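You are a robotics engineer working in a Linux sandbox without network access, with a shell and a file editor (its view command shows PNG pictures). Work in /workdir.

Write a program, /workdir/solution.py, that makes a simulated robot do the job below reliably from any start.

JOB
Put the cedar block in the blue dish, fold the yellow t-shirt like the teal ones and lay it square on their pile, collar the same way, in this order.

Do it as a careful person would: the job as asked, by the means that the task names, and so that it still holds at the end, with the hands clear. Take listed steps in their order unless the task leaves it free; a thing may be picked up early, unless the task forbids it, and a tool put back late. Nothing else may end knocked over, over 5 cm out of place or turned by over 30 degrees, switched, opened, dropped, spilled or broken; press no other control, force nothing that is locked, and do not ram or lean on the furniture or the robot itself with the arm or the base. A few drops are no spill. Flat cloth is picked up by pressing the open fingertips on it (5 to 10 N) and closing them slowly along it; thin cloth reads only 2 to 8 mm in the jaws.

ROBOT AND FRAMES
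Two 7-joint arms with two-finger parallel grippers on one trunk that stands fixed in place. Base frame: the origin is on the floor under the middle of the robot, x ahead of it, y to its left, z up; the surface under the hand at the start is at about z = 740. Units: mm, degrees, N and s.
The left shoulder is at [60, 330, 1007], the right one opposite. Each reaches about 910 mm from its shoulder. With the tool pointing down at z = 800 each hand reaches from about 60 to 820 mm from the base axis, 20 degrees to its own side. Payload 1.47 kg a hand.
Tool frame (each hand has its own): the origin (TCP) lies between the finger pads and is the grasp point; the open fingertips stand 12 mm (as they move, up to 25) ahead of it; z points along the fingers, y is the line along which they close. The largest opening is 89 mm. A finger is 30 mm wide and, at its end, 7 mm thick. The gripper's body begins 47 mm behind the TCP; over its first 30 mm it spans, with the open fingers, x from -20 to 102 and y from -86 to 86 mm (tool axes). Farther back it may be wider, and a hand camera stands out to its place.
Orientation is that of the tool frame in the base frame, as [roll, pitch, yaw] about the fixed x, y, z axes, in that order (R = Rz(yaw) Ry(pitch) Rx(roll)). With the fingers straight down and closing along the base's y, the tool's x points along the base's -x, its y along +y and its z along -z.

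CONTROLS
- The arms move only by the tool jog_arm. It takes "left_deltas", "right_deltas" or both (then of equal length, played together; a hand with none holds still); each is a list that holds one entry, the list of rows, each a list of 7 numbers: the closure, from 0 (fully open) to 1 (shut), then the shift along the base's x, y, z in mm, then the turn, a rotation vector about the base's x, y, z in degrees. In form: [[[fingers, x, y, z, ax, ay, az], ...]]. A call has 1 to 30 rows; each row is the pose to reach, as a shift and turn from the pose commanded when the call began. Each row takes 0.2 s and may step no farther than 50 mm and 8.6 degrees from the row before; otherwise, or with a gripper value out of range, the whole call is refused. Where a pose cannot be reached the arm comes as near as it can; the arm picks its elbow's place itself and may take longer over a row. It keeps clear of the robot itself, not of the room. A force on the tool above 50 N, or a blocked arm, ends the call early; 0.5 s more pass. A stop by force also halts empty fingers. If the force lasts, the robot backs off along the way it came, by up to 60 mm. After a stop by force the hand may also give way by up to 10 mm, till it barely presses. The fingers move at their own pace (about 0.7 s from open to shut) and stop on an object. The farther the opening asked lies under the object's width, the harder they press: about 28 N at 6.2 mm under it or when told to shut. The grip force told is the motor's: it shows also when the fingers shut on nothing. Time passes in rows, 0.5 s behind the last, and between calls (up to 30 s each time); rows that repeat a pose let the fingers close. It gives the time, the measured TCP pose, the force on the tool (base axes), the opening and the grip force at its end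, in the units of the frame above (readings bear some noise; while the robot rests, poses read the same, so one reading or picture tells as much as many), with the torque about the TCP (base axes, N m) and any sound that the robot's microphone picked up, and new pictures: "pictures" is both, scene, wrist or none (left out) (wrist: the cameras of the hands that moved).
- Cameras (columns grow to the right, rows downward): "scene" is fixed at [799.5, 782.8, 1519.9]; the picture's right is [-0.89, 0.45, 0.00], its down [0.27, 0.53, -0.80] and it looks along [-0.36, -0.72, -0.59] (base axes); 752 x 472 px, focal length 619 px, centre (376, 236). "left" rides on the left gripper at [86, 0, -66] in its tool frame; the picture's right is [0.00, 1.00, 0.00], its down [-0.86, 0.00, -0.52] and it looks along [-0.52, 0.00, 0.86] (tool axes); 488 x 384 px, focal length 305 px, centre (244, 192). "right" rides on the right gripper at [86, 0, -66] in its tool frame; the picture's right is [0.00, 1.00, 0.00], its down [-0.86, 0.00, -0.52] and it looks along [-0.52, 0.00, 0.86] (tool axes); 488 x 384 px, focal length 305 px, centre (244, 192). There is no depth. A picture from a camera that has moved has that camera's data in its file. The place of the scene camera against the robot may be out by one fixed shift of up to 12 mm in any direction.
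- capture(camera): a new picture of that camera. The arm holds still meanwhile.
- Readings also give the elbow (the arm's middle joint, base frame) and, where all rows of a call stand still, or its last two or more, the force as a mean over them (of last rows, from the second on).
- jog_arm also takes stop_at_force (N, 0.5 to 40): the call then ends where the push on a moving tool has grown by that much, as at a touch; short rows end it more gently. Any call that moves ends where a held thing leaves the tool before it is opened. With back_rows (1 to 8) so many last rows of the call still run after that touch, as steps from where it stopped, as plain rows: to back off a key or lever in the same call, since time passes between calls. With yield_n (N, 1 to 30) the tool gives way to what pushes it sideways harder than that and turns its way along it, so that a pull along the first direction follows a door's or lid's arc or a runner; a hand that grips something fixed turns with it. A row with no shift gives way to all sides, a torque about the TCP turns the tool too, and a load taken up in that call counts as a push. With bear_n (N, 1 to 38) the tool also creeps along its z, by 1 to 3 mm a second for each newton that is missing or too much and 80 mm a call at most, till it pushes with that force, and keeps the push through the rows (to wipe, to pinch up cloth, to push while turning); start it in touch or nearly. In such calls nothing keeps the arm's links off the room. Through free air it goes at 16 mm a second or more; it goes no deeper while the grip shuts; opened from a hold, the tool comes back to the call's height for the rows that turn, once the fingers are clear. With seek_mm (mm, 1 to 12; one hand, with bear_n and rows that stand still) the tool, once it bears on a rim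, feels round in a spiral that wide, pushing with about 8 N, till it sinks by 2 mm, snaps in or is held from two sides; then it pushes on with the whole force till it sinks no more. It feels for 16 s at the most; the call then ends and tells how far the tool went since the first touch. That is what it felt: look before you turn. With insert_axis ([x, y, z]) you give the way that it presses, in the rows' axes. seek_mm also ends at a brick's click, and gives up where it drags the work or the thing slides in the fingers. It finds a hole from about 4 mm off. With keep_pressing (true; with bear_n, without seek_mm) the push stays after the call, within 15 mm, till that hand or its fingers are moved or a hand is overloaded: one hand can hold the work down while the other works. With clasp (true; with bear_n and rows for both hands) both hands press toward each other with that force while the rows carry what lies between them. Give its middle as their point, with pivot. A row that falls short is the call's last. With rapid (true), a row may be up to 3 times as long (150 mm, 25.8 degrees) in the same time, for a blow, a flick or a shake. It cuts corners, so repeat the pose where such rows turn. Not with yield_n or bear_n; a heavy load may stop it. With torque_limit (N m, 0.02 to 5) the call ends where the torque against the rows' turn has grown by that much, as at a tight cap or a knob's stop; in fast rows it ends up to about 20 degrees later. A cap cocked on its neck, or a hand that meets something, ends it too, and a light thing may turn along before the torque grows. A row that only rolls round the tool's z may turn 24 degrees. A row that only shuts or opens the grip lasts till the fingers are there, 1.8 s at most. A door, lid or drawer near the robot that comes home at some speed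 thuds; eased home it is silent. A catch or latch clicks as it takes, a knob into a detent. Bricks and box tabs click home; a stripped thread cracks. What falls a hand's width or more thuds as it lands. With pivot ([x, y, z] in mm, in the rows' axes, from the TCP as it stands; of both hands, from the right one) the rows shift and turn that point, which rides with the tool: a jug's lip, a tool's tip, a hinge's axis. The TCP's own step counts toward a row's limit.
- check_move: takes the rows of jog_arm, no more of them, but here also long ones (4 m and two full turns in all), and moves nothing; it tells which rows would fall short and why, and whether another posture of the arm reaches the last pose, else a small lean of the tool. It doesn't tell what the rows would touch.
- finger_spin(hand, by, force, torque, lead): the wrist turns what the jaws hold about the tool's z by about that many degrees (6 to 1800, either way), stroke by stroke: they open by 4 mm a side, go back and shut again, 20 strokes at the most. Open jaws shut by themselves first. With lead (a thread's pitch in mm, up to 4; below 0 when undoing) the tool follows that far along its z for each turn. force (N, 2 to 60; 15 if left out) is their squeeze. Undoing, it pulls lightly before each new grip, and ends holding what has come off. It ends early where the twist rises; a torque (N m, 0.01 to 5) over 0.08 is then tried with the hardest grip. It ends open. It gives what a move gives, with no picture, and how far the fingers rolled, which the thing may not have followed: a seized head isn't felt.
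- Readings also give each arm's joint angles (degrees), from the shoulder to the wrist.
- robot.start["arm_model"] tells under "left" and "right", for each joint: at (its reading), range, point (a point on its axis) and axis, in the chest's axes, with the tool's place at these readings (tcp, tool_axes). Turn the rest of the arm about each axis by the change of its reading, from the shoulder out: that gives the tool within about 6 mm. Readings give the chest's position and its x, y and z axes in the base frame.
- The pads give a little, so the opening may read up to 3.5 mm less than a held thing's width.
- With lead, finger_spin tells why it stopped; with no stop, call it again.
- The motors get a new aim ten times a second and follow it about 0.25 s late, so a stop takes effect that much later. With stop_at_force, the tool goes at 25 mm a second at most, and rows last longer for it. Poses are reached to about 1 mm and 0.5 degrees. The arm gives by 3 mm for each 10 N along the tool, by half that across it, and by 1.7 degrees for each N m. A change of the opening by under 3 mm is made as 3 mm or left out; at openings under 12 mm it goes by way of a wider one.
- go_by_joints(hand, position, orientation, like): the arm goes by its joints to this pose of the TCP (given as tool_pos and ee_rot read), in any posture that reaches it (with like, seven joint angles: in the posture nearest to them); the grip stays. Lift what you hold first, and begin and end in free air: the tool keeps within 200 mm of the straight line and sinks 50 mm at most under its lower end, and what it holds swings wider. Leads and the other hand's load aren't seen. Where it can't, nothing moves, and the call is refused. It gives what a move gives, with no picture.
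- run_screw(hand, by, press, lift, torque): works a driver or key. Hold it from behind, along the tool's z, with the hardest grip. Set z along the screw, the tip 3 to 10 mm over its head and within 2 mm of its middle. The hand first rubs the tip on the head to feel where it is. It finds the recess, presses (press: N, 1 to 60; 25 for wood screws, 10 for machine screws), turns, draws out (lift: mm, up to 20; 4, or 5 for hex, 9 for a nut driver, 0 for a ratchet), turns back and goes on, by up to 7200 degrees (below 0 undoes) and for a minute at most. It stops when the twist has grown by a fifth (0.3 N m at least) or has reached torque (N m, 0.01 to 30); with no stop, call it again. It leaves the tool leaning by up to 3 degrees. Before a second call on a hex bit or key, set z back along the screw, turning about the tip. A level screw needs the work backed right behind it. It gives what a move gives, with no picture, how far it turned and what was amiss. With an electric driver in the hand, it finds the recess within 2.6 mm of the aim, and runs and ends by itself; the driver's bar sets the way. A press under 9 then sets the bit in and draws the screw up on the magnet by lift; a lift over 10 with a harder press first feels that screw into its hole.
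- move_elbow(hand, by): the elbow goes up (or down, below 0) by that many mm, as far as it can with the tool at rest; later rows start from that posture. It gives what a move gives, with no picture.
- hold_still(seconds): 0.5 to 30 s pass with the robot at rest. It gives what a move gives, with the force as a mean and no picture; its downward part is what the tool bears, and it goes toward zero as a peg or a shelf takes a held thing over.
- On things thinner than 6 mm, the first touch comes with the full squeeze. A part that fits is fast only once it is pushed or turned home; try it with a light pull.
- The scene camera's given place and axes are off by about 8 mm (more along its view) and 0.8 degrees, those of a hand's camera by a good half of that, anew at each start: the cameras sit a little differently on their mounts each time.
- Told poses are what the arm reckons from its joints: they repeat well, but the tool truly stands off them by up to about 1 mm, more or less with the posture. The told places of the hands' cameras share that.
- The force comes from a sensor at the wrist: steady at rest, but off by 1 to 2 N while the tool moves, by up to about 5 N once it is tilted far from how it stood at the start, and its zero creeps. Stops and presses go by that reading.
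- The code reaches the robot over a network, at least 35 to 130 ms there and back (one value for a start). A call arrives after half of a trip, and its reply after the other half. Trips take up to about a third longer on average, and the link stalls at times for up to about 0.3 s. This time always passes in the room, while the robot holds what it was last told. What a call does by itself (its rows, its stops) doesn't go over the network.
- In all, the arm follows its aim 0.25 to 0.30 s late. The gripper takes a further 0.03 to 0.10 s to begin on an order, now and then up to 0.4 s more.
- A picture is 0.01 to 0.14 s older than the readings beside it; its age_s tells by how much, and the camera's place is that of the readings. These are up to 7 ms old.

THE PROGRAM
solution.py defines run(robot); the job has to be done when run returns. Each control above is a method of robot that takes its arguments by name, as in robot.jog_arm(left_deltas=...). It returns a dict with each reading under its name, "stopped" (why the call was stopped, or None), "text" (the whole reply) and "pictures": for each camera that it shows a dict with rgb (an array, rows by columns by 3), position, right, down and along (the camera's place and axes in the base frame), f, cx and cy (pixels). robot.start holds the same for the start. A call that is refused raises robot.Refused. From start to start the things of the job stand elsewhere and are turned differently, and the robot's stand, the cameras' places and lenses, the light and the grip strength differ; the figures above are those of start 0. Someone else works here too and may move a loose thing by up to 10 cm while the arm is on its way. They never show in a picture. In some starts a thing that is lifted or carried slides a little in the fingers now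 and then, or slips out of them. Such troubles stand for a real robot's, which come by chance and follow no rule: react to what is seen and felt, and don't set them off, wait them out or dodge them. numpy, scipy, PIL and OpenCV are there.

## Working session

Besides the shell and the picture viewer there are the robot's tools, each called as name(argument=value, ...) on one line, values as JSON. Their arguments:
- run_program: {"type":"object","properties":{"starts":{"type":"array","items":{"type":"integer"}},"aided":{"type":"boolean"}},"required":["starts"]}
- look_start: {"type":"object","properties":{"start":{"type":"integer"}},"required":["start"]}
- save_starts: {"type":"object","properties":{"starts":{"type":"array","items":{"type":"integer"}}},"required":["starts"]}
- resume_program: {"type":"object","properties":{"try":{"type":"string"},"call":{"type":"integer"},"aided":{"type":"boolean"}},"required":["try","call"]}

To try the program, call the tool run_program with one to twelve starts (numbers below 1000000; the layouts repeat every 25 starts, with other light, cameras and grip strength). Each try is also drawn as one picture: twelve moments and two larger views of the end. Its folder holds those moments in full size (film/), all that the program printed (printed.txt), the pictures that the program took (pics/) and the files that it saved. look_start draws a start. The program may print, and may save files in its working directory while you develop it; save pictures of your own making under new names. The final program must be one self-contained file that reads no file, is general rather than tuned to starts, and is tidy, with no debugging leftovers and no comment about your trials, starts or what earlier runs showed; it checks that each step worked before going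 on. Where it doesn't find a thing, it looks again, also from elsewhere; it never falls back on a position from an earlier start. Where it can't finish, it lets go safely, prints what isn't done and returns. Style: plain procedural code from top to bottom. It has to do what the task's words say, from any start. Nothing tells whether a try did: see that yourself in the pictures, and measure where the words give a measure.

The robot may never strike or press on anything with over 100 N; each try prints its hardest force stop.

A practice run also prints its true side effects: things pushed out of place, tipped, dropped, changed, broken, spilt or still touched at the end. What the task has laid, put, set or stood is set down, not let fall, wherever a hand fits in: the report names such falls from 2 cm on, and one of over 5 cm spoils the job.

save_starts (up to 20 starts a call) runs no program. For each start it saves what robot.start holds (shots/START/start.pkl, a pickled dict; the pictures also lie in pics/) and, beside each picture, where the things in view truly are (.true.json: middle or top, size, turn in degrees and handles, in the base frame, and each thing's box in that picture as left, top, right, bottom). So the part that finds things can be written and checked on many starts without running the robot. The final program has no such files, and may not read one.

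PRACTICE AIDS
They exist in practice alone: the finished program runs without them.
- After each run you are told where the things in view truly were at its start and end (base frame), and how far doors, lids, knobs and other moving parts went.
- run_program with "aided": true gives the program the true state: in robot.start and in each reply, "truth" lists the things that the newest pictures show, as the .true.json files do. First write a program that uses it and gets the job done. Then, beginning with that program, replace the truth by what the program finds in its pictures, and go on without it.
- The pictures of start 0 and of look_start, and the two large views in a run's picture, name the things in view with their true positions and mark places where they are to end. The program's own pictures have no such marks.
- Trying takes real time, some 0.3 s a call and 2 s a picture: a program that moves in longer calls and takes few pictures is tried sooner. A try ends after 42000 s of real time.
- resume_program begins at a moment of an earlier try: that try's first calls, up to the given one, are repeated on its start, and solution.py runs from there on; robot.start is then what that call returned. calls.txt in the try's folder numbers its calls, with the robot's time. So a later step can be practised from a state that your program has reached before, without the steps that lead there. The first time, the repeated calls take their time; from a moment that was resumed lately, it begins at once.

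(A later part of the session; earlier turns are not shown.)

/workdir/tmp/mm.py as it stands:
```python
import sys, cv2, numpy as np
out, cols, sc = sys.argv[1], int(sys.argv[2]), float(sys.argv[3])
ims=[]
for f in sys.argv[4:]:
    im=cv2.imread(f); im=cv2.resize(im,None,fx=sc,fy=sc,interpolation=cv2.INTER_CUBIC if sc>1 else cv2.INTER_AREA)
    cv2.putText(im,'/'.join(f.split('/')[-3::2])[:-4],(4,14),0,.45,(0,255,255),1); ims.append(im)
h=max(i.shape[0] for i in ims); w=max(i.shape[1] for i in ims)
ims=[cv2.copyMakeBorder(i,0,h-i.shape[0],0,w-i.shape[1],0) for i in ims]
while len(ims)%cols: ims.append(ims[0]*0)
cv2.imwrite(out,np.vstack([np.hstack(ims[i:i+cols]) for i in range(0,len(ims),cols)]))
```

```bash
cd /workdir; cat > tmp/crops.py <<'E'
import sys, cv2, numpy as np, glob, os
out, cols, sc = sys.argv[1], int(sys.argv[2]), float(sys.argv[3])
ims=[]
for f in sys.argv[4:]:
    im=cv2.imread(f)
    if im is None: ims.append(np.zeros((int(340*sc),int(420*sc),3),'u1')); continue
    g=im.astype(float)+1; m=(g[...,0]<.6*g[...,2])&(g[...,1]>.7*g[...,2])&(g[...,1]<.9*g[...,2])&(g[...,2]>50)
    v,u=np.nonzero(m); cu,cv_=int((np.percentile(u,2)+np.percentile(u,98))/2),int((np.percentile(v,2)+np.percentile(v,98))/2)
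    im=cv2.copyMakeBorder(im,170,170,210,210,0)[cv_:cv_+340,cu:cu+420]
    im=cv2.resize(im,None,fx=sc,fy=sc,interpolation=cv2.INTER_CUBIC)
    cv2.putText(im,'/'.join(f.split('/')[-2:])[:-4],(4,14),0,.45,(0,255,255),1); ims.append(im)
while len(ims)%cols: ims.append(ims[0]*0)
cv2.imwrite(out,np.vstack([np.hstack(ims[i:i+cols]) for i in range(0,len(ims),cols)]))
E
F=""; for n in s1 s2 s3; do for s in 2 6 13 5 10 20; do F="$F runs/007_start$s/${n}_raw.png"; done; done; python3 tmp/crops.py tmp/a.png 6 0.8 $F; for s in 2 6 13 5 10 20; do echo == $s; tail -n +4 runs/007_start$s/log.txt | sed 's/ J \[[^]]*\]//' | cut -c1-150 | grep -v -e over -e '^\[s[123]' -e '\[hang' ; done
```

```text
== 2
grasp pose right [ 630. -214.  800.] closing 108 -> yaw, lean (np.float64(16.503106993288363), 0)
[grabbed] t=15.6 real=231 r [629.4, -214.0, 810.7] [-180.0, -0.2, 16.4] F [0.0, 0.1, 0.8] w 14.3 
     own [[707, -279, 978], [748, -314, 1056], [650, -362, 973], [722, -243, 907]] neck [742.0, -371.0, 966.0] open 0.12 top 1187.0 ['left']
length 282.75679120645214
[laid] t=23.6 real=611 r [430.9, -25.5, 774.4] [-179.1, -0.4, -48.5] F [1.6, -0.9, 5.5] w 49.1 
     own [[571, -19, 742], [501, -81, 749], [458, -139, 741], [677, -95, 749]] neck [503.0, -187.0, 748.0] open 0.28 top 813.0 ['right']
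tip [662.00580995 -98.48204169] 1.3810814683263792
grasp pose right [662. -98. 765.] closing 91 -> yaw, lean (np.float64(1.0356258081526022), 0)
[pinched] t=34.6 real=813 r [663.1, -96.4, 767.2] [-179.8, -0.3, 1.5] F [0.0, 1.2, 5.2] w 3.9 
     own [[766, -478, 979], [769, -367, 797], [774, -407, 850], [777, -399, 1374]] neck [729.0, -462.0, 1104.0] open 0.1 top 1378.0 ['left']
length 572.5549161967938
[laid] t=45.1 real=1090 r [430.5, -26.7, 771.6] [-179.9, -0.2, -48.4] F [0.0, -0.2, 1.3] w 48.4 
     own [[580, -290, 748], [785, -304, 742], [724, -317, 743], [432, -33, 779]] neck [515.0, -168.0, 745.0] open 0.35 top 784.0 ['right']
tip [ 772.28455    -301.44368071] -46.703609789758445
tip [435.66976292 -15.50701817] 118.91346725004196
[l2] t=55.5 real=1137 l [400.0, 252.8, 1000.2] [179.9, -0.1, -40.0] F [0.0, 0.0, -0.1] w 88.9 
grasp pose left [436. -16. 765.] closing 209 -> yaw, lean (np.float64(-62.605037521617824), 0)
grasp pose right [ 772. -301.  765.] closing 43 -> yaw, lean (np.float64(-47.7041748003582), 2)
[pinched] t=61.9 real=1256 l [437.4, -16.7, 771.0] [-179.6, -0.1, -62.4] F [1.5, -0.4, 5.1] w 8.3 
[pinched] t=69.4 real=1577 r [773.6, -301.5, 767.4] [-179.7, -2.0, -48.1] F [0.6, 0.8, 5.7] w 3.9 
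[up] t=72.4 real=1716 r [609.1, -401.7, 1175.3] [179.3, -2.9, 0.2] F [0.7, 1.3, -0.3] w 3.9 
     own [[540, -176, 996], [620, -405, 1147], [591, -206, 846], [626, 58, 1171]] neck [605.0, 25.0, 1011.0] open 0.19 top 1187.0 ['scene', 'right', '
[up] t=72.4 real=1716 l [608.5, 68.9, 1176.4] [178.4, -11.8, -20.2] F [0.5, -1.5, -1.3] w 8.1 
     own [[540, -176, 996], [620, -405, 1147], [591, -206, 846], [626, 58, 1171]] neck [605.0, 25.0, 1011.0] open 0.19 top 1187.0 ['scene', 'right', '
[stretch] t=73.5 real=1754 r [609.3, -422.1, 1179.1] [179.5, -2.8, -0.1] F [0.1, 3.0, -0.2] w 4.4 
     own [[561, -169, 1011], [620, -426, 1152], [583, -207, 871], [626, 77, 1174]] neck [596.0, 33.0, 1021.0] open 0.19 top 1190.0 ['scene']
[stretch] t=73.5 real=1754 l [609.6, 87.3, 1180.0] [179.4, -10.7, -20.0] F [-0.8, -3.8, -0.3] w 8.3 
     own [[561, -169, 1011], [620, -426, 1152], [583, -207, 871], [626, 77, 1174]] neck [596.0, 33.0, 1021.0] open 0.19 top 1190.0 ['scene']
[laid] t=77.1 real=1883 r [458.8, -421.5, 782.8] [-179.8, -1.2, 0.3] F [8.6, 3.1, 17.9] w 4.4 
     own [[477, -174, 742], [470, -426, 757], [554, -208, 741], [468, 79, 767]] neck [534.0, 35.0, 742.0] open 0.36 top 784.0 ['scene']
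     own [[478, -172, 742], [454, -412, 756], [553, -207, 741], [462, 85, 783]] neck [525.0, 33.0, 742.0] open 0.38 top 786.0 ['right']
== 6
grasp pose right [ 688. -166.  800.] closing 102 -> yaw, lean (np.float64(9.635728999839658), 0)
[grabbed] t=15.5 real=172 r [687.6, -166.0, 826.0] [179.8, -0.1, 9.3] F [-0.2, 0.2, 0.6] w 8.0 
     own [[665, -274, 963], [705, -305, 1021], [678, -357, 935], [688, -240, 894]] neck [771.0, -358.0, 950.0] open 0.14 top 1182.0 ['left']
length 299.908022469554
[laid] t=24.1 real=489 r [390.0, -18.9, 774.0] [179.8, -0.2, -45.8] F [0.1, -0.6, 5.1] w 49.6 
     own [[517, -38, 742], [462, -75, 763], [481, -162, 741], [643, -92, 749]] neck [495.0, -217.0, 753.0] open 0.27 top 814.0 ['right']
tip [632.00228374 -89.69776751] -0.8658652554733588
grasp pose right [632. -90. 765.] closing 89 -> yaw, lean (np.float64(-2.212377223998054), 0)
[pinched] t=35.4 real=645 r [634.1, -87.7, 766.5] [179.9, -0.3, -1.9] F [-0.2, 0.9, 6.4] w 4.0 
     own [[703, -371, 963], [792, -337, 787], [759, -441, 833], [765, -393, 1365]] neck [827.0, -368.0, 1091.0] open 0.11 top 1368.0 ['left']
length 586.2684305955886
[laid] t=46.5 real=949 r [389.8, -21.6, 772.7] [179.8, 0.2, -45.8] F [-0.3, -0.1, 1.4] w 48.8 
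     own [[611, -229, 757], [781, -306, 744], [629, -337, 746], [391, 36, 766]] neck [564.0, -152.0, 774.0] open 0.34 top 796.0 ['right']
tip [ 773.31936366 -294.85620368] -20.927712956749954
tip [398.92366145  19.23666042] 110.25403165071087
[l2] t=57.8 real=1016 l [400.2, 259.3, 999.6] [179.9, 0.1, -40.0] F [0.1, -0.3, 0.1] w 88.8 
grasp pose left [399.  19. 765.] closing 200 -> yaw, lean (np.float64(-67.5180997943487), 0)
grasp pose right [ 773. -295.  765.] closing 69 -> yaw, lean (np.float64(-22.17943398496211), 2)
[pinched] t=68.4 real=1222 l [399.3, 17.8, 765.1] [-179.9, -0.3, -67.4] F [0.0, -0.4, 5.2] w 6.4 
[pinched] t=71.6 real=1307 r [773.7, -295.5, 766.8] [-179.8, -2.1, -22.3] F [0.2, -0.4, 6.1] w 3.6 
[up] t=74.9 real=1412 r [569.3, -395.6, 1174.9] [-180.0, 0.1, 0.0] F [0.2, 0.9, -0.3] w 3.6 
     own [[547, -186, 946], [575, -396, 1158], [553, -247, 825], [546, 85, 1177]] neck [522.0, -14.0, 974.0] open 0.2 top 1182.0 ['scene', 'right', 'l
[up] t=74.9 real=1412 l [569.1, 75.2, 1177.4] [179.5, -4.7, -20.2] F [0.2, -0.5, -0.5] w 6.4 
     own [[547, -186, 946], [575, -396, 1158], [553, -247, 825], [546, 85, 1177]] neck [522.0, -14.0, 974.0] open 0.2 top 1182.0 ['scene', 'right', 'l
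[stretch] t=76.0 real=1452 r [569.9, -415.5, 1179.8] [-180.0, 0.1, -0.1] F [0.3, 2.2, -0.4] w 3.6 
     own [[550, -189, 971], [576, -416, 1163], [550, -255, 843], [548, 103, 1180]] neck [536.0, -9.0, 977.0] open 0.18 top 1184.0 ['scene']
[stretch] t=76.0 real=1452 l [570.1, 93.4, 1179.4] [179.5, -4.0, -19.9] F [-0.1, -1.7, -0.6] w 6.4 
     own [[550, -189, 971], [576, -416, 1163], [550, -255, 843], [548, 103, 1180]] neck [536.0, -9.0, 977.0] open 0.18 top 1184.0 ['scene']
[stretch] t=77.0 real=1481 r [569.8, -430.8, 1179.3] [-179.9, 0.1, -0.1] F [0.7, 3.5, -0.4] w 4.0 
     own [[549, -190, 983], [576, -431, 1162], [556, -256, 853], [547, 119, 1181]] neck [545.0, -2.0, 974.0] open 0.16 top 1185.0 ['scene']
[stretch] t=77.0 real=1481 l [569.1, 108.5, 1179.9] [179.9, -2.9, -20.2] F [-0.2, -3.4, -0.3] w 6.8 
     own [[549, -190, 983], [576, -431, 1162], [556, -256, 853], [547, 119, 1181]] neck [545.0, -2.0, 974.0] open 0.16 top 1185.0 ['scene']
[laid] t=81.0 real=1612 r [419.5, -430.8, 783.4] [179.9, -1.2, -0.1] F [8.6, 3.5, 22.1] w 4.0 
     own [[555, -196, 742], [427, -431, 767], [580, -255, 741], [389, 120, 775]] neck [599.0, -5.0, 751.0] open 0.49 top 782.0 ['scene']
     own [[555, -196, 742], [393, -436, 766], [580, -255, 741], [411, 126, 741]] neck [600.0, -5.0, 751.0] open 0.51 top 778.0 ['right']
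== 13
grasp pose right [ 539. -323.  800.] closing 108 -> yaw, lean (np.float64(15.83724824434785), 0)
[grabbed] t=14.9 real=227 r [538.9, -322.8, 795.9] [-179.7, -0.2, 16.0] F [0.6, -0.1, 2.6] w 19.9 
     own [[576, -344, 1004], [611, -384, 1078], [495, -398, 1016], [619, -307, 926]] neck [547.0, -440.0, 1012.0] open 0.12 top 1197.0 ['left']
length 235.84976883731542
[laid] t=23.0 real=619 r [291.1, -80.3, 776.3] [-179.3, -0.3, -46.0] F [1.4, -1.8, 9.6] w 46.7 
     own [[414, -122, 742], [313, -147, 767], [315, -117, 741], [489, -210, 751]] neck [340.0, -151.0, 742.0] open 0.25 top 829.0 ['right']
tip [ 472.96812327 -199.85283252] -17.900105734557844
grasp pose right [ 473. -200.  765.] closing 72 -> yaw, lean (np.float64(-17.507721196867543), 0)
[pinched] t=33.7 real=845 r [475.1, -198.2, 766.9] [-179.6, -0.1, -17.4] F [-0.5, 0.7, 6.0] w 3.6 
     own [[624, -443, 976], [678, -458, 807], [584, -454, 860], [671, -461, 1369]] neck [667.0, -511.0, 1093.0] open 0.1 top 1376.0 ['left']
length 410.15176048259036
[laid] t=43.5 real=1133 r [290.0, -81.7, 772.1] [179.9, -0.1, -45.6] F [-0.1, 0.7, 2.3] w 49.2 
     own [[471, -340, 746], [609, -360, 743], [540, -429, 746], [296, -83, 776]] neck [435.0, -229.0, 781.0] open 0.4 top 789.0 ['right']
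tip [ 533.65710887 -414.06151105] -44.180769861643185
tip [263.83924552 -86.43867319] 133.78564142260277
[l2] t=53.8 real=1194 l [400.2, 197.8, 999.8] [-179.8, -0.1, -39.8] F [-0.2, 0.3, 0.2] w 88.7 
grasp pose left [264. -86. 765.] closing 224 -> yaw, lean (np.float64(-43.91908260064029), 0)
grasp pose right [ 534. -414.  765.] closing 46 -> yaw, lean (np.float64(-45.06368872218417), 0)
[pinched] t=59.5 real=1301 l [263.8, -88.4, 769.2] [179.8, -0.3, -44.2] F [0.8, 0.7, 5.9] w 9.1 
[pinched] t=62.9 real=1450 r [534.9, -413.9, 767.3] [-179.9, -0.3, -45.4] F [-0.3, -0.3, 6.0] w 4.4 
[up] t=65.7 real=1573 r [469.4, -452.2, 1176.9] [-179.8, 0.5, 0.1] F [1.4, 8.3, -0.2] w 5.1 
     own [[539, -44, 850], [472, -357, 836], [495, -457, 1157], [489, 7, 1152]] neck [456.0, -212.0, 1196.0] open 0.14 top 1218.0 ['scene', 'right', '
[up] t=65.7 real=1573 l [467.2, 11.2, 1177.9] [179.3, 0.5, -20.8] F [-1.3, -8.8, -1.2] w 9.7 
     own [[539, -44, 850], [472, -357, 836], [495, -457, 1157], [489, 7, 1152]] neck [456.0, -212.0, 1196.0] open 0.14 top 1218.0 ['scene', 'right', '
[stretch] t=66.7 real=1619 r [471.1, -471.0, 1180.7] [-179.1, -0.1, 0.3] F [1.6, 18.5, -0.4] w 5.1 
     own [[505, -49, 854], [463, -363, 849], [496, -474, 1160], [490, 23, 1156]] neck [436.0, -209.0, 1185.0] open 0.15 top 1201.0 ['scene']
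[stretch] t=66.7 real=1619 l [467.7, 26.8, 1181.2] [179.5, -0.3, -20.9] F [-1.9, -18.4, -0.3] w 10.1 
     own [[505, -49, 854], [463, -363, 849], [496, -474, 1160], [490, 23, 1156]] neck [436.0, -209.0, 1185.0] open 0.15 top 1201.0 ['scene']
[laid] t=70.9 real=1786 r [318.2, -477.8, 783.7] [-179.7, -1.6, -0.4] F [15.2, 23.4, 28.8] w 5.5 
     own [[588, -40, 752], [558, -368, 743], [344, -479, 763], [340, 28, 751]] neck [278.0, -207.0, 772.0] open 0.6 top 786.0 ['scene']
     own [[578, -37, 751], [560, -369, 743], [315, -494, 758], [361, -31, 749]] neck [202.0, -262.0, 743.0] open 0.68 top 783.0 ['right']
== 5
grasp pose right [ 591. -368.  800.] closing 88 -> yaw, lean (np.float64(-4.093284844639091), 0)
[grabbed] t=15.2 real=212 r [591.4, -367.5, 810.4] [179.9, 0.0, -4.1] F [0.2, 0.2, 0.7] w 15.3 
     own [[605, -318, 988], [643, -373, 1050], [532, -401, 986], [637, -308, 918]] neck [634.0, -432.0, 957.0] open 0.11 top 1192.0 ['left']
length 262.2126268092612
[laid] t=22.5 real=529 r [325.9, -73.9, 774.8] [-179.2, -0.3, -46.0] F [1.8, 0.1, 6.0] w 49.6 
     own [[465, -61, 742], [392, -128, 749], [357, -185, 741], [555, -149, 749]] neck [410.0, -237.0, 751.0] open 0.26 top 809.0 ['right']
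tip [ 538.01658706 -152.81437541] 2.333658872583232
grasp pose right [ 538. -153.  765.] closing 92 -> yaw, lean (np.float64(0.33814940740549915), 0)
[pinched] t=33.6 real=722 r [540.4, -151.4, 767.1] [-179.8, -0.3, 0.5] F [0.7, 0.5, 5.6] w 4.1 
     own [[668, -521, 978], [719, -428, 806], [670, -448, 854], [708, -448, 1372]] neck [663.0, -534.0, 1108.0] open 0.1 top 1375.0 ['left']
length 549.759499303429
[laid] t=44.7 real=1054 r [324.9, -74.6, 771.6] [-179.9, 0.1, -45.8] F [0.4, 0.3, 0.0] w 48.4 
     own [[494, -345, 741], [698, -357, 746], [609, -369, 742], [339, -96, 772]] neck [450.0, -209.0, 753.0] open 0.36 top 786.0 ['right']
tip [ 684.1984206  -349.85308934] -53.8373876614638
tip [309.7967156  -89.12561854] 152.85261832915882
[l2] t=54.8 real=1100 l [400.5, 204.8, 999.6] [179.8, 0.2, -40.2] F [0.1, 0.2, 0.1] w 88.8 
grasp pose left [310. -89. 765.] closing 243 -> yaw, lean (np.float64(-29.20527506945409), 0)
grasp pose right [ 684. -350.  765.] closing 36 -> yaw, lean (np.float64(-51.8217202392274), 0)
[pinched] t=60.6 real=1213 l [310.2, -90.9, 771.0] [-179.8, -0.6, -29.2] F [0.3, 1.8, 7.3] w 8.8 
[pinched] t=64.2 real=1340 r [686.1, -348.4, 766.8] [-179.7, -0.2, -51.8] F [1.1, 0.7, 6.1] w 2.8 
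[up] t=67.2 real=1466 r [502.9, -451.1, 1175.9] [179.6, 0.3, -0.1] F [0.4, 1.1, -0.8] w 2.4 
     own [[468, -221, 969], [517, -452, 1155], [491, -262, 851], [527, 19, 1171]] neck [516.0, -22.0, 998.0] open 0.19 top 1181.0 ['scene', 'right', '
[up] t=67.2 real=1466 l [504.1, 21.9, 1177.1] [179.8, 0.6, -20.0] F [0.4, -0.7, -0.2] w 8.4 
     own [[468, -221, 969], [517, -452, 1155], [491, -262, 851], [527, 19, 1171]] neck [516.0, -22.0, 998.0] open 0.19 top 1181.0 ['scene', 'right', '
[stretch] t=68.2 real=1504 r [505.6, -469.1, 1180.0] [-179.8, 0.1, -0.2] F [0.5, 2.7, -0.5] w 2.4 
     own [[458, -221, 994], [520, -469, 1159], [467, -265, 873], [528, 36, 1173]] neck [505.0, -19.0, 1006.0] open 0.2 top 1183.0 ['scene']
[stretch] t=68.2 real=1504 l [504.3, 39.5, 1179.7] [-179.8, -0.1, -19.9] F [0.2, -2.3, -0.4] w 8.8 
     own [[458, -221, 994], [520, -469, 1159], [467, -265, 873], [528, 36, 1173]] neck [505.0, -19.0, 1006.0] open 0.2 top 1183.0 ['scene']
[laid] t=72.5 real=1673 r [345.2, -470.5, 772.1] [180.0, -0.5, 0.1] F [1.0, 3.2, 0.4] w 2.8 
     own [[415, -231, 741], [359, -470, 752], [533, -273, 741], [370, 36, 770]] neck [469.0, -21.0, 742.0] open 0.44 top 779.0 ['scene']
     own [[416, -227, 741], [346, -459, 746], [533, -273, 741], [367, 83, 769]] neck [464.0, -21.0, 742.0] open 0.45 top 781.0 ['right']
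== 10
grasp pose right [ 729. -373.  800.] closing 115 -> yaw, lean (np.float64(26.3223705029634), 0)
[grabbed] t=15.8 real=185 r [729.5, -373.3, 825.7] [-180.0, -0.2, 26.2] F [0.1, -0.1, 0.3] w 8.4 
     own [[648, -404, 957], [698, -438, 1017], [686, -486, 935], [693, -382, 891]] neck [757.0, -485.0, 957.0] open 0.13 top 1183.0 ['left']
length 291.7364417359631
[laid] t=24.2 real=496 r [391.0, -146.7, 773.3] [-180.0, -0.3, -45.9] F [0.9, -0.3, 4.4] w 49.6 
     own [[566, -191, 745], [470, -209, 751], [487, -279, 741], [615, -281, 748]] neck [494.0, -337.0, 753.0] open 0.25 top 808.0 ['right']
tip [ 600.36757718 -264.18319841] -11.001814337459795
grasp pose right [ 600. -264.  765.] closing 79 -> yaw, lean (np.float64(-13.055576752836572), 0)
[pinched] t=39.8 real=846 r [602.2, -263.9, 769.6] [179.9, 0.0, -13.2] F [-0.3, -0.7, 6.0] w 5.5 
     own [[810, -542, 990], [774, -528, 820], [865, -516, 968], [781, -526, 1375]] neck [834.0, -518.0, 1251.0] open 0.1 top 1379.0 ['left']
length 527.1924371228961
[laid] t=50.2 real=1115 r [390.0, -147.4, 771.5] [-179.8, 0.0, -45.6] F [-0.3, 0.2, -0.1] w 48.8 
     own [[606, -429, 777], [726, -500, 742], [649, -514, 753], [404, -130, 769]] neck [594.0, -319.0, 766.0] open 0.33 top 800.0 ['right']
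tip [ 711.12997459 -477.21183311] -57.07769491959709
tip [ 398.64905019 -130.92919756] 122.17131127490369
[l2] t=60.1 real=1159 l [400.5, 132.8, 1000.0] [179.8, 0.0, -40.0] F [0.0, 0.0, -0.1] w 88.8 
grasp pose left [ 399. -131.  765.] closing 212 -> yaw, lean (np.float64(-58.694922376732805), 0)
grasp pose right [ 711. -477.  765.] closing 33 -> yaw, lean (np.float64(-57.73963330181639), 0)
[pinched] t=70.8 real=1347 l [397.7, -132.1, 765.0] [-179.9, -0.1, -58.9] F [-2.2, -0.3, 5.9] w 4.3 
[pinched] t=74.2 real=1473 r [712.5, -476.6, 767.4] [-179.9, 0.2, -57.9] F [-0.7, 0.9, 6.8] w 2.9 
[up] t=77.6 real=1599 r [568.6, -522.4, 1176.0] [179.3, -1.1, 0.1] F [0.1, 0.7, -0.1] w 2.9 
     own [[637, -332, 953], [587, -509, 1154], [539, -391, 825], [571, -49, 1180]] neck [520.0, -147.0, 965.0] open 0.23 top 1188.0 ['scene', 'right',
[up] t=77.6 real=1599 l [570.4, -50.8, 1177.0] [175.3, -16.0, -19.4] F [-0.2, -0.6, 0.0] w 4.0 
     own [[637, -332, 953], [587, -509, 1154], [539, -391, 825], [571, -49, 1180]] neck [520.0, -147.0, 965.0] open 0.23 top 1188.0 ['scene', 'right',
[stretch] t=78.7 real=1638 r [570.0, -541.5, 1179.5] [179.2, -1.7, 0.0] F [0.2, 2.3, -0.2] w 2.9 
     own [[600, -332, 977], [589, -529, 1158], [526, -394, 847], [570, -31, 1183]] neck [535.0, -140.0, 968.0] open 0.2 top 1190.0 ['scene']
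[stretch] t=78.7 real=1638 l [569.5, -32.6, 1179.6] [175.6, -14.9, -19.2] F [-0.1, -2.3, -0.3] w 4.3 
     own [[600, -332, 977], [589, -529, 1158], [526, -394, 847], [570, -31, 1183]] neck [535.0, -140.0, 968.0] open 0.2 top 1190.0 ['scene']
[laid] t=82.7 real=1771 r [410.6, -542.0, 773.3] [-180.0, -0.2, 0.1] F [1.0, 2.5, 2.1] w 2.9 
     own [[594, -343, 773], [432, -529, 752], [551, -403, 741], [412, -31, 775]] neck [599.0, -157.0, 748.0] open 0.43 top 783.0 ['scene']
     own [[592, -344, 770], [428, -538, 752], [551, -403, 741], [426, -43, 763]] neck [596.0, -157.0, 749.0] open 0.44 top 781.0 ['right']
== 20
grasp pose right [ 676. -392.  800.] closing 110 -> yaw, lean (np.float64(19.252572550947974), 0)
[grabbed] t=15.2 real=218 r [676.1, -391.6, 796.3] [179.7, 0.3, 19.1] F [-0.1, 0.2, 1.8] w 20.0 
     own [[692, -427, 1001], [726, -455, 1083], [620, -481, 1000], [714, -392, 925]] neck [670.0, -511.0, 1007.0] open 0.12 top 1200.0 ['left']
length 258.29953665859534
[laid] t=23.1 real=613 r [387.1, -153.7, 775.7] [-179.8, -0.7, -45.5] F [1.8, -1.1, 7.4] w 49.9 
     own [[517, -187, 742], [416, -213, 770], [406, -205, 741], [582, -288, 752]] neck [402.0, -231.0, 742.0] open 0.24 top 834.0 ['right']
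tip [ 561.00701028 -277.73371391] -18.259079848139717
grasp pose right [ 561. -278.  765.] closing 72 -> yaw, lean (np.float64(-19.044306344085626), 0)
[pinched] t=38.9 real=962 r [562.5, -277.1, 766.5] [-179.7, -0.2, -18.8] F [-1.1, 0.4, 6.8] w 4.4 
     own [[749, -571, 989], [817, -563, 818], [701, -565, 860], [767, -537, 1380]] neck [807.0, -586.0, 1104.0] open 0.09 top 1386.0 ['left']
length 526.6431118700494
[laid] t=49.0 real=1204 r [385.1, -153.7, 772.9] [180.0, -0.2, -46.2] F [-0.4, -0.5, 2.7] w 48.8 
     own [[564, -402, 763], [780, -395, 746], [631, -509, 748], [389, -142, 796]] neck [545.0, -277.0, 765.0] open 0.39 top 801.0 ['right']
tip [ 760.45669402 -381.41406979] -38.99823939970049
tip [ 385.93059544 -134.35055785] 134.1492459519687
[l2] t=59.1 real=1264 l [400.0, 125.0, 999.8] [-179.9, 0.2, -40.1] F [-0.7, -0.6, -0.5] w 88.8 
grasp pose left [ 386. -134.  765.] closing 224 -> yaw, lean (np.float64(-44.93474032882393), 0)
grasp pose right [ 760. -381.  765.] closing 51 -> yaw, lean (np.float64(-39.19802667847201), 0)
[pinched] t=69.7 real=1591 l [387.3, -135.5, 767.0] [179.9, -0.6, -44.5] F [0.2, -0.3, 5.4] w 7.1 
[pinched] t=73.3 real=1749 r [761.7, -380.6, 768.4] [-179.6, -0.1, -39.4] F [0.7, 0.3, 5.8] w 3.9 
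[up] t=76.3 real=1871 r [564.4, -529.3, 1175.5] [179.5, -0.6, -0.1] F [0.5, 2.3, -1.0] w 3.9 
     own [[503, -343, 1024], [585, -530, 1149], [533, -364, 846], [563, -51, 1200]] neck [518.0, -152.0, 1020.0] open 0.19 top 1200.0 ['scene', 'right
[up] t=76.3 real=1871 l [563.9, -59.6, 1174.4] [174.9, -15.8, -19.9] F [-0.3, -3.0, -1.4] w 7.1 
     own [[503, -343, 1024], [585, -530, 1149], [533, -364, 846], [563, -51, 1200]] neck [518.0, -152.0, 1020.0] open 0.19 top 1200.0 ['scene', 'right
[stretch] t=77.4 real=1903 r [565.4, -548.0, 1180.9] [179.2, -2.0, 0.0] F [0.4, 5.9, -0.3] w 3.7 
     own [[506, -340, 1041], [586, -548, 1155], [542, -365, 867], [563, -35, 1207]] neck [518.0, -142.0, 1029.0] open 0.18 top 1207.0 ['scene']
[stretch] t=77.4 real=1903 l [563.1, -42.8, 1181.8] [175.5, -14.3, -19.6] F [-0.9, -6.3, -1.3] w 7.6 
     own [[506, -340, 1041], [586, -548, 1155], [542, -365, 867], [563, -35, 1207]] neck [518.0, -142.0, 1029.0] open 0.18 top 1207.0 ['scene']
[laid] t=81.4 real=1986 r [408.1, -550.1, 774.8] [180.0, -0.3, 0.1] F [3.8, 7.1, 5.9] w 3.7 
     own [[421, -346, 741], [428, -550, 749], [572, -369, 741], [413, -36, 801]] neck [487.0, -143.0, 742.0] open 0.39 top 801.0 ['scene']
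     own [[422, -349, 741], [402, -565, 750], [572, -369, 741], [432, -28, 747]] neck [481.0, -146.0, 742.0] open 0.41 top 785.0 ['right']
```

View /workdir/tmp/a.png

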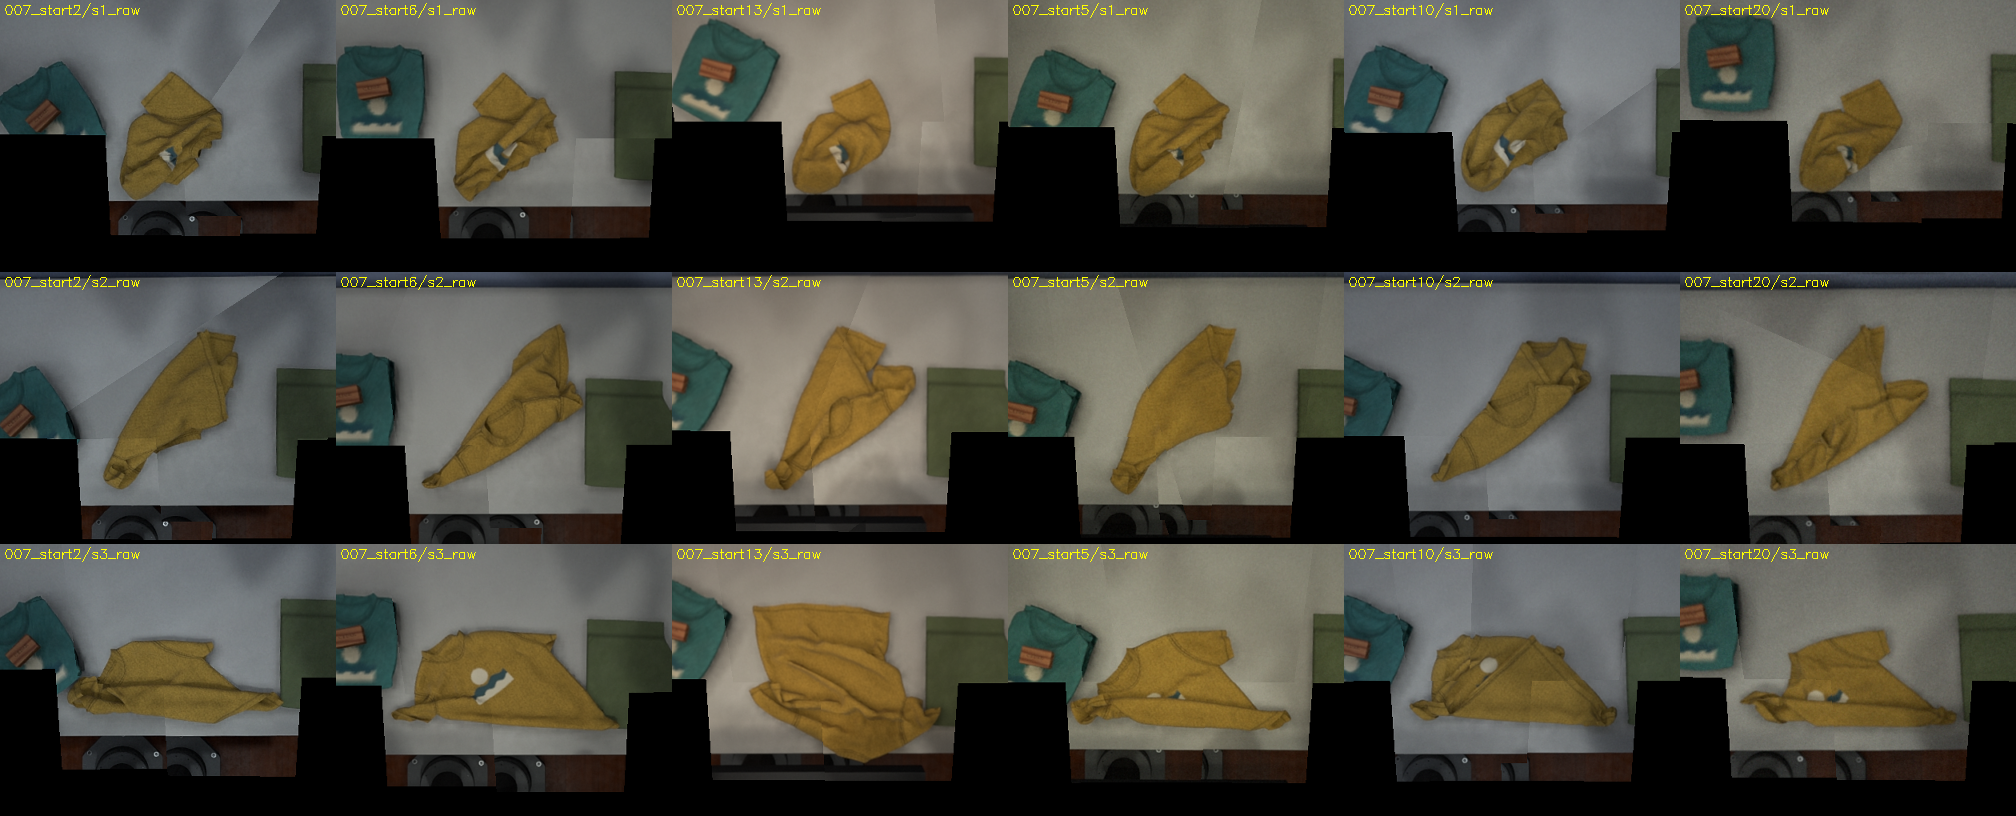

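```bash
cd /workdir; F=""; for n in s2 s3; do for s in 6 13 20; do F="$F runs/007_start$s/${n}_raw.png"; done; done; python3 tmp/crops.py tmp/a.png 3 1.5 $F; ls runs/007_start13/pics/*scene.png;  python3 tmp/mm.py tmp/b.png 3 0.85 $(ls runs/007_start13/pics/*scene.png | tail -3)
```

```text
runs/007_start13/pics/000_scene.png
runs/007_start13/pics/031_scene.png
runs/007_start13/pics/032_scene.png
runs/007_start13/pics/033_scene.png
```

View /workdir/tmp/a.png

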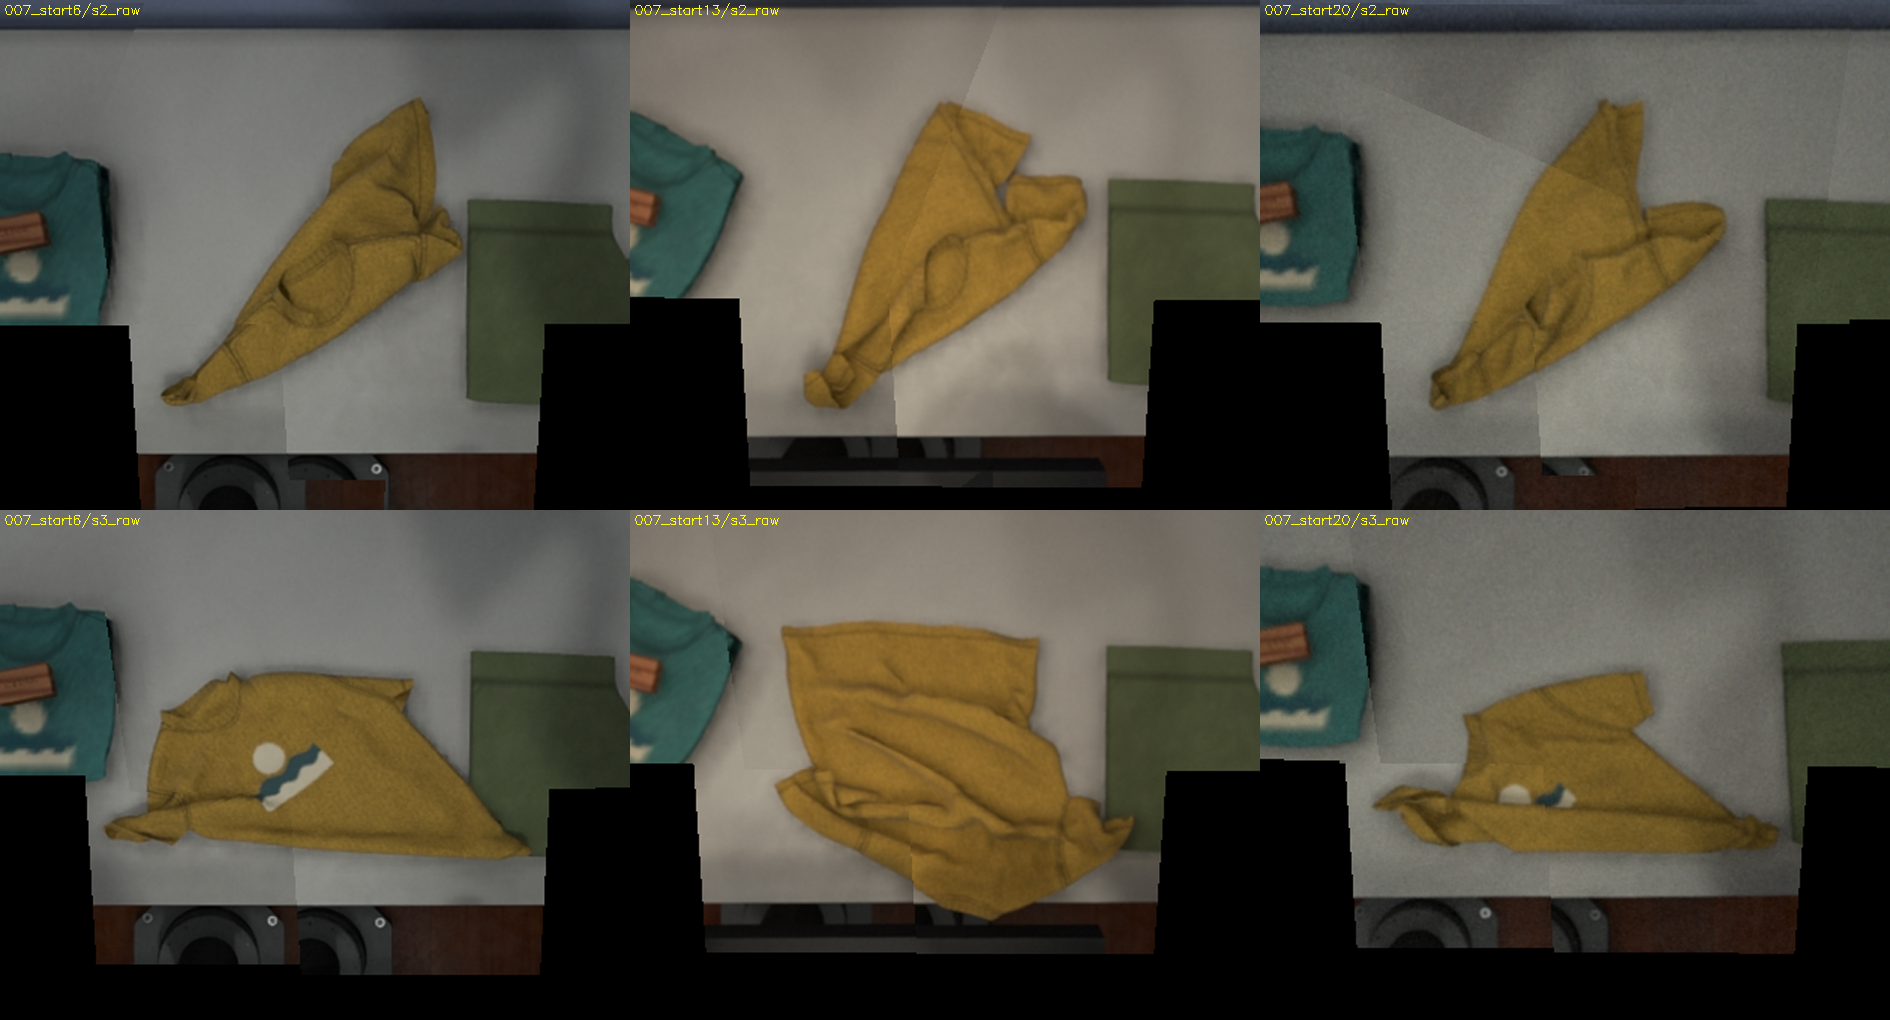

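View /workdir/tmp/b.png

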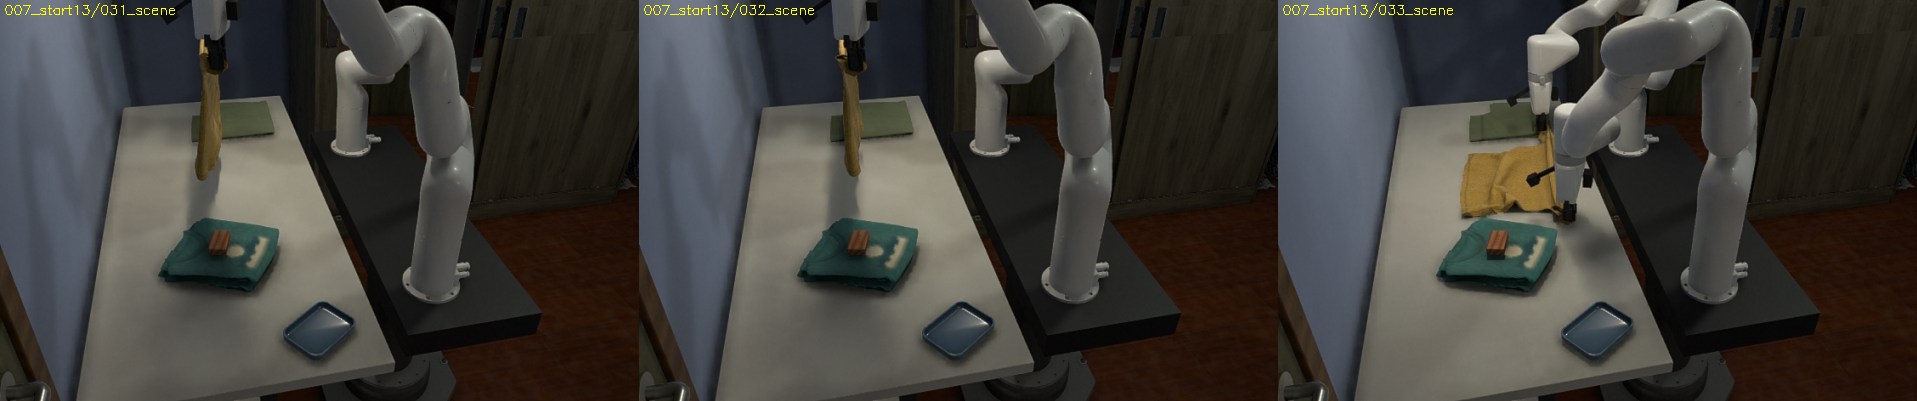

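```bash
cd /workdir; ls; ls dev runs tmp | head -100; wc -l dev/*.py
```

```text
dev
pics
runs
shots
solution.py
start0
tmp
dev:
e1.py
e2.py
e3.py
e4.py
lib0.py
lib1.py
lib2.py
mock.py

runs:
002_start1
004_start0
005_start0
005_start1
005_start11
005_start12
005_start2
005_start23
005_start3
005_start4
005_start5
005_start6
005_start7
005_start8
006_start0
006_start1
006_start14
006_start15
006_start20
006_start22
007_start10
007_start13
007_start2
007_start20
007_start5
007_start6

tmp:
a.png
b.png
col.py
crops.py
log.txt
m0.png
m1.png
m2.png
mm.py
mont.py
o.png
ortho.py
s1.png
s1_raw.png
s2.png
s2_raw.png
s3.png
s3_raw.png
   19 dev/e1.py
   12 dev/e2.py
   39 dev/e3.py
   39 dev/e4.py
   79 dev/lib0.py
   83 dev/lib1.py
  122 dev/lib2.py
   33 dev/mock.py
  426 total
```

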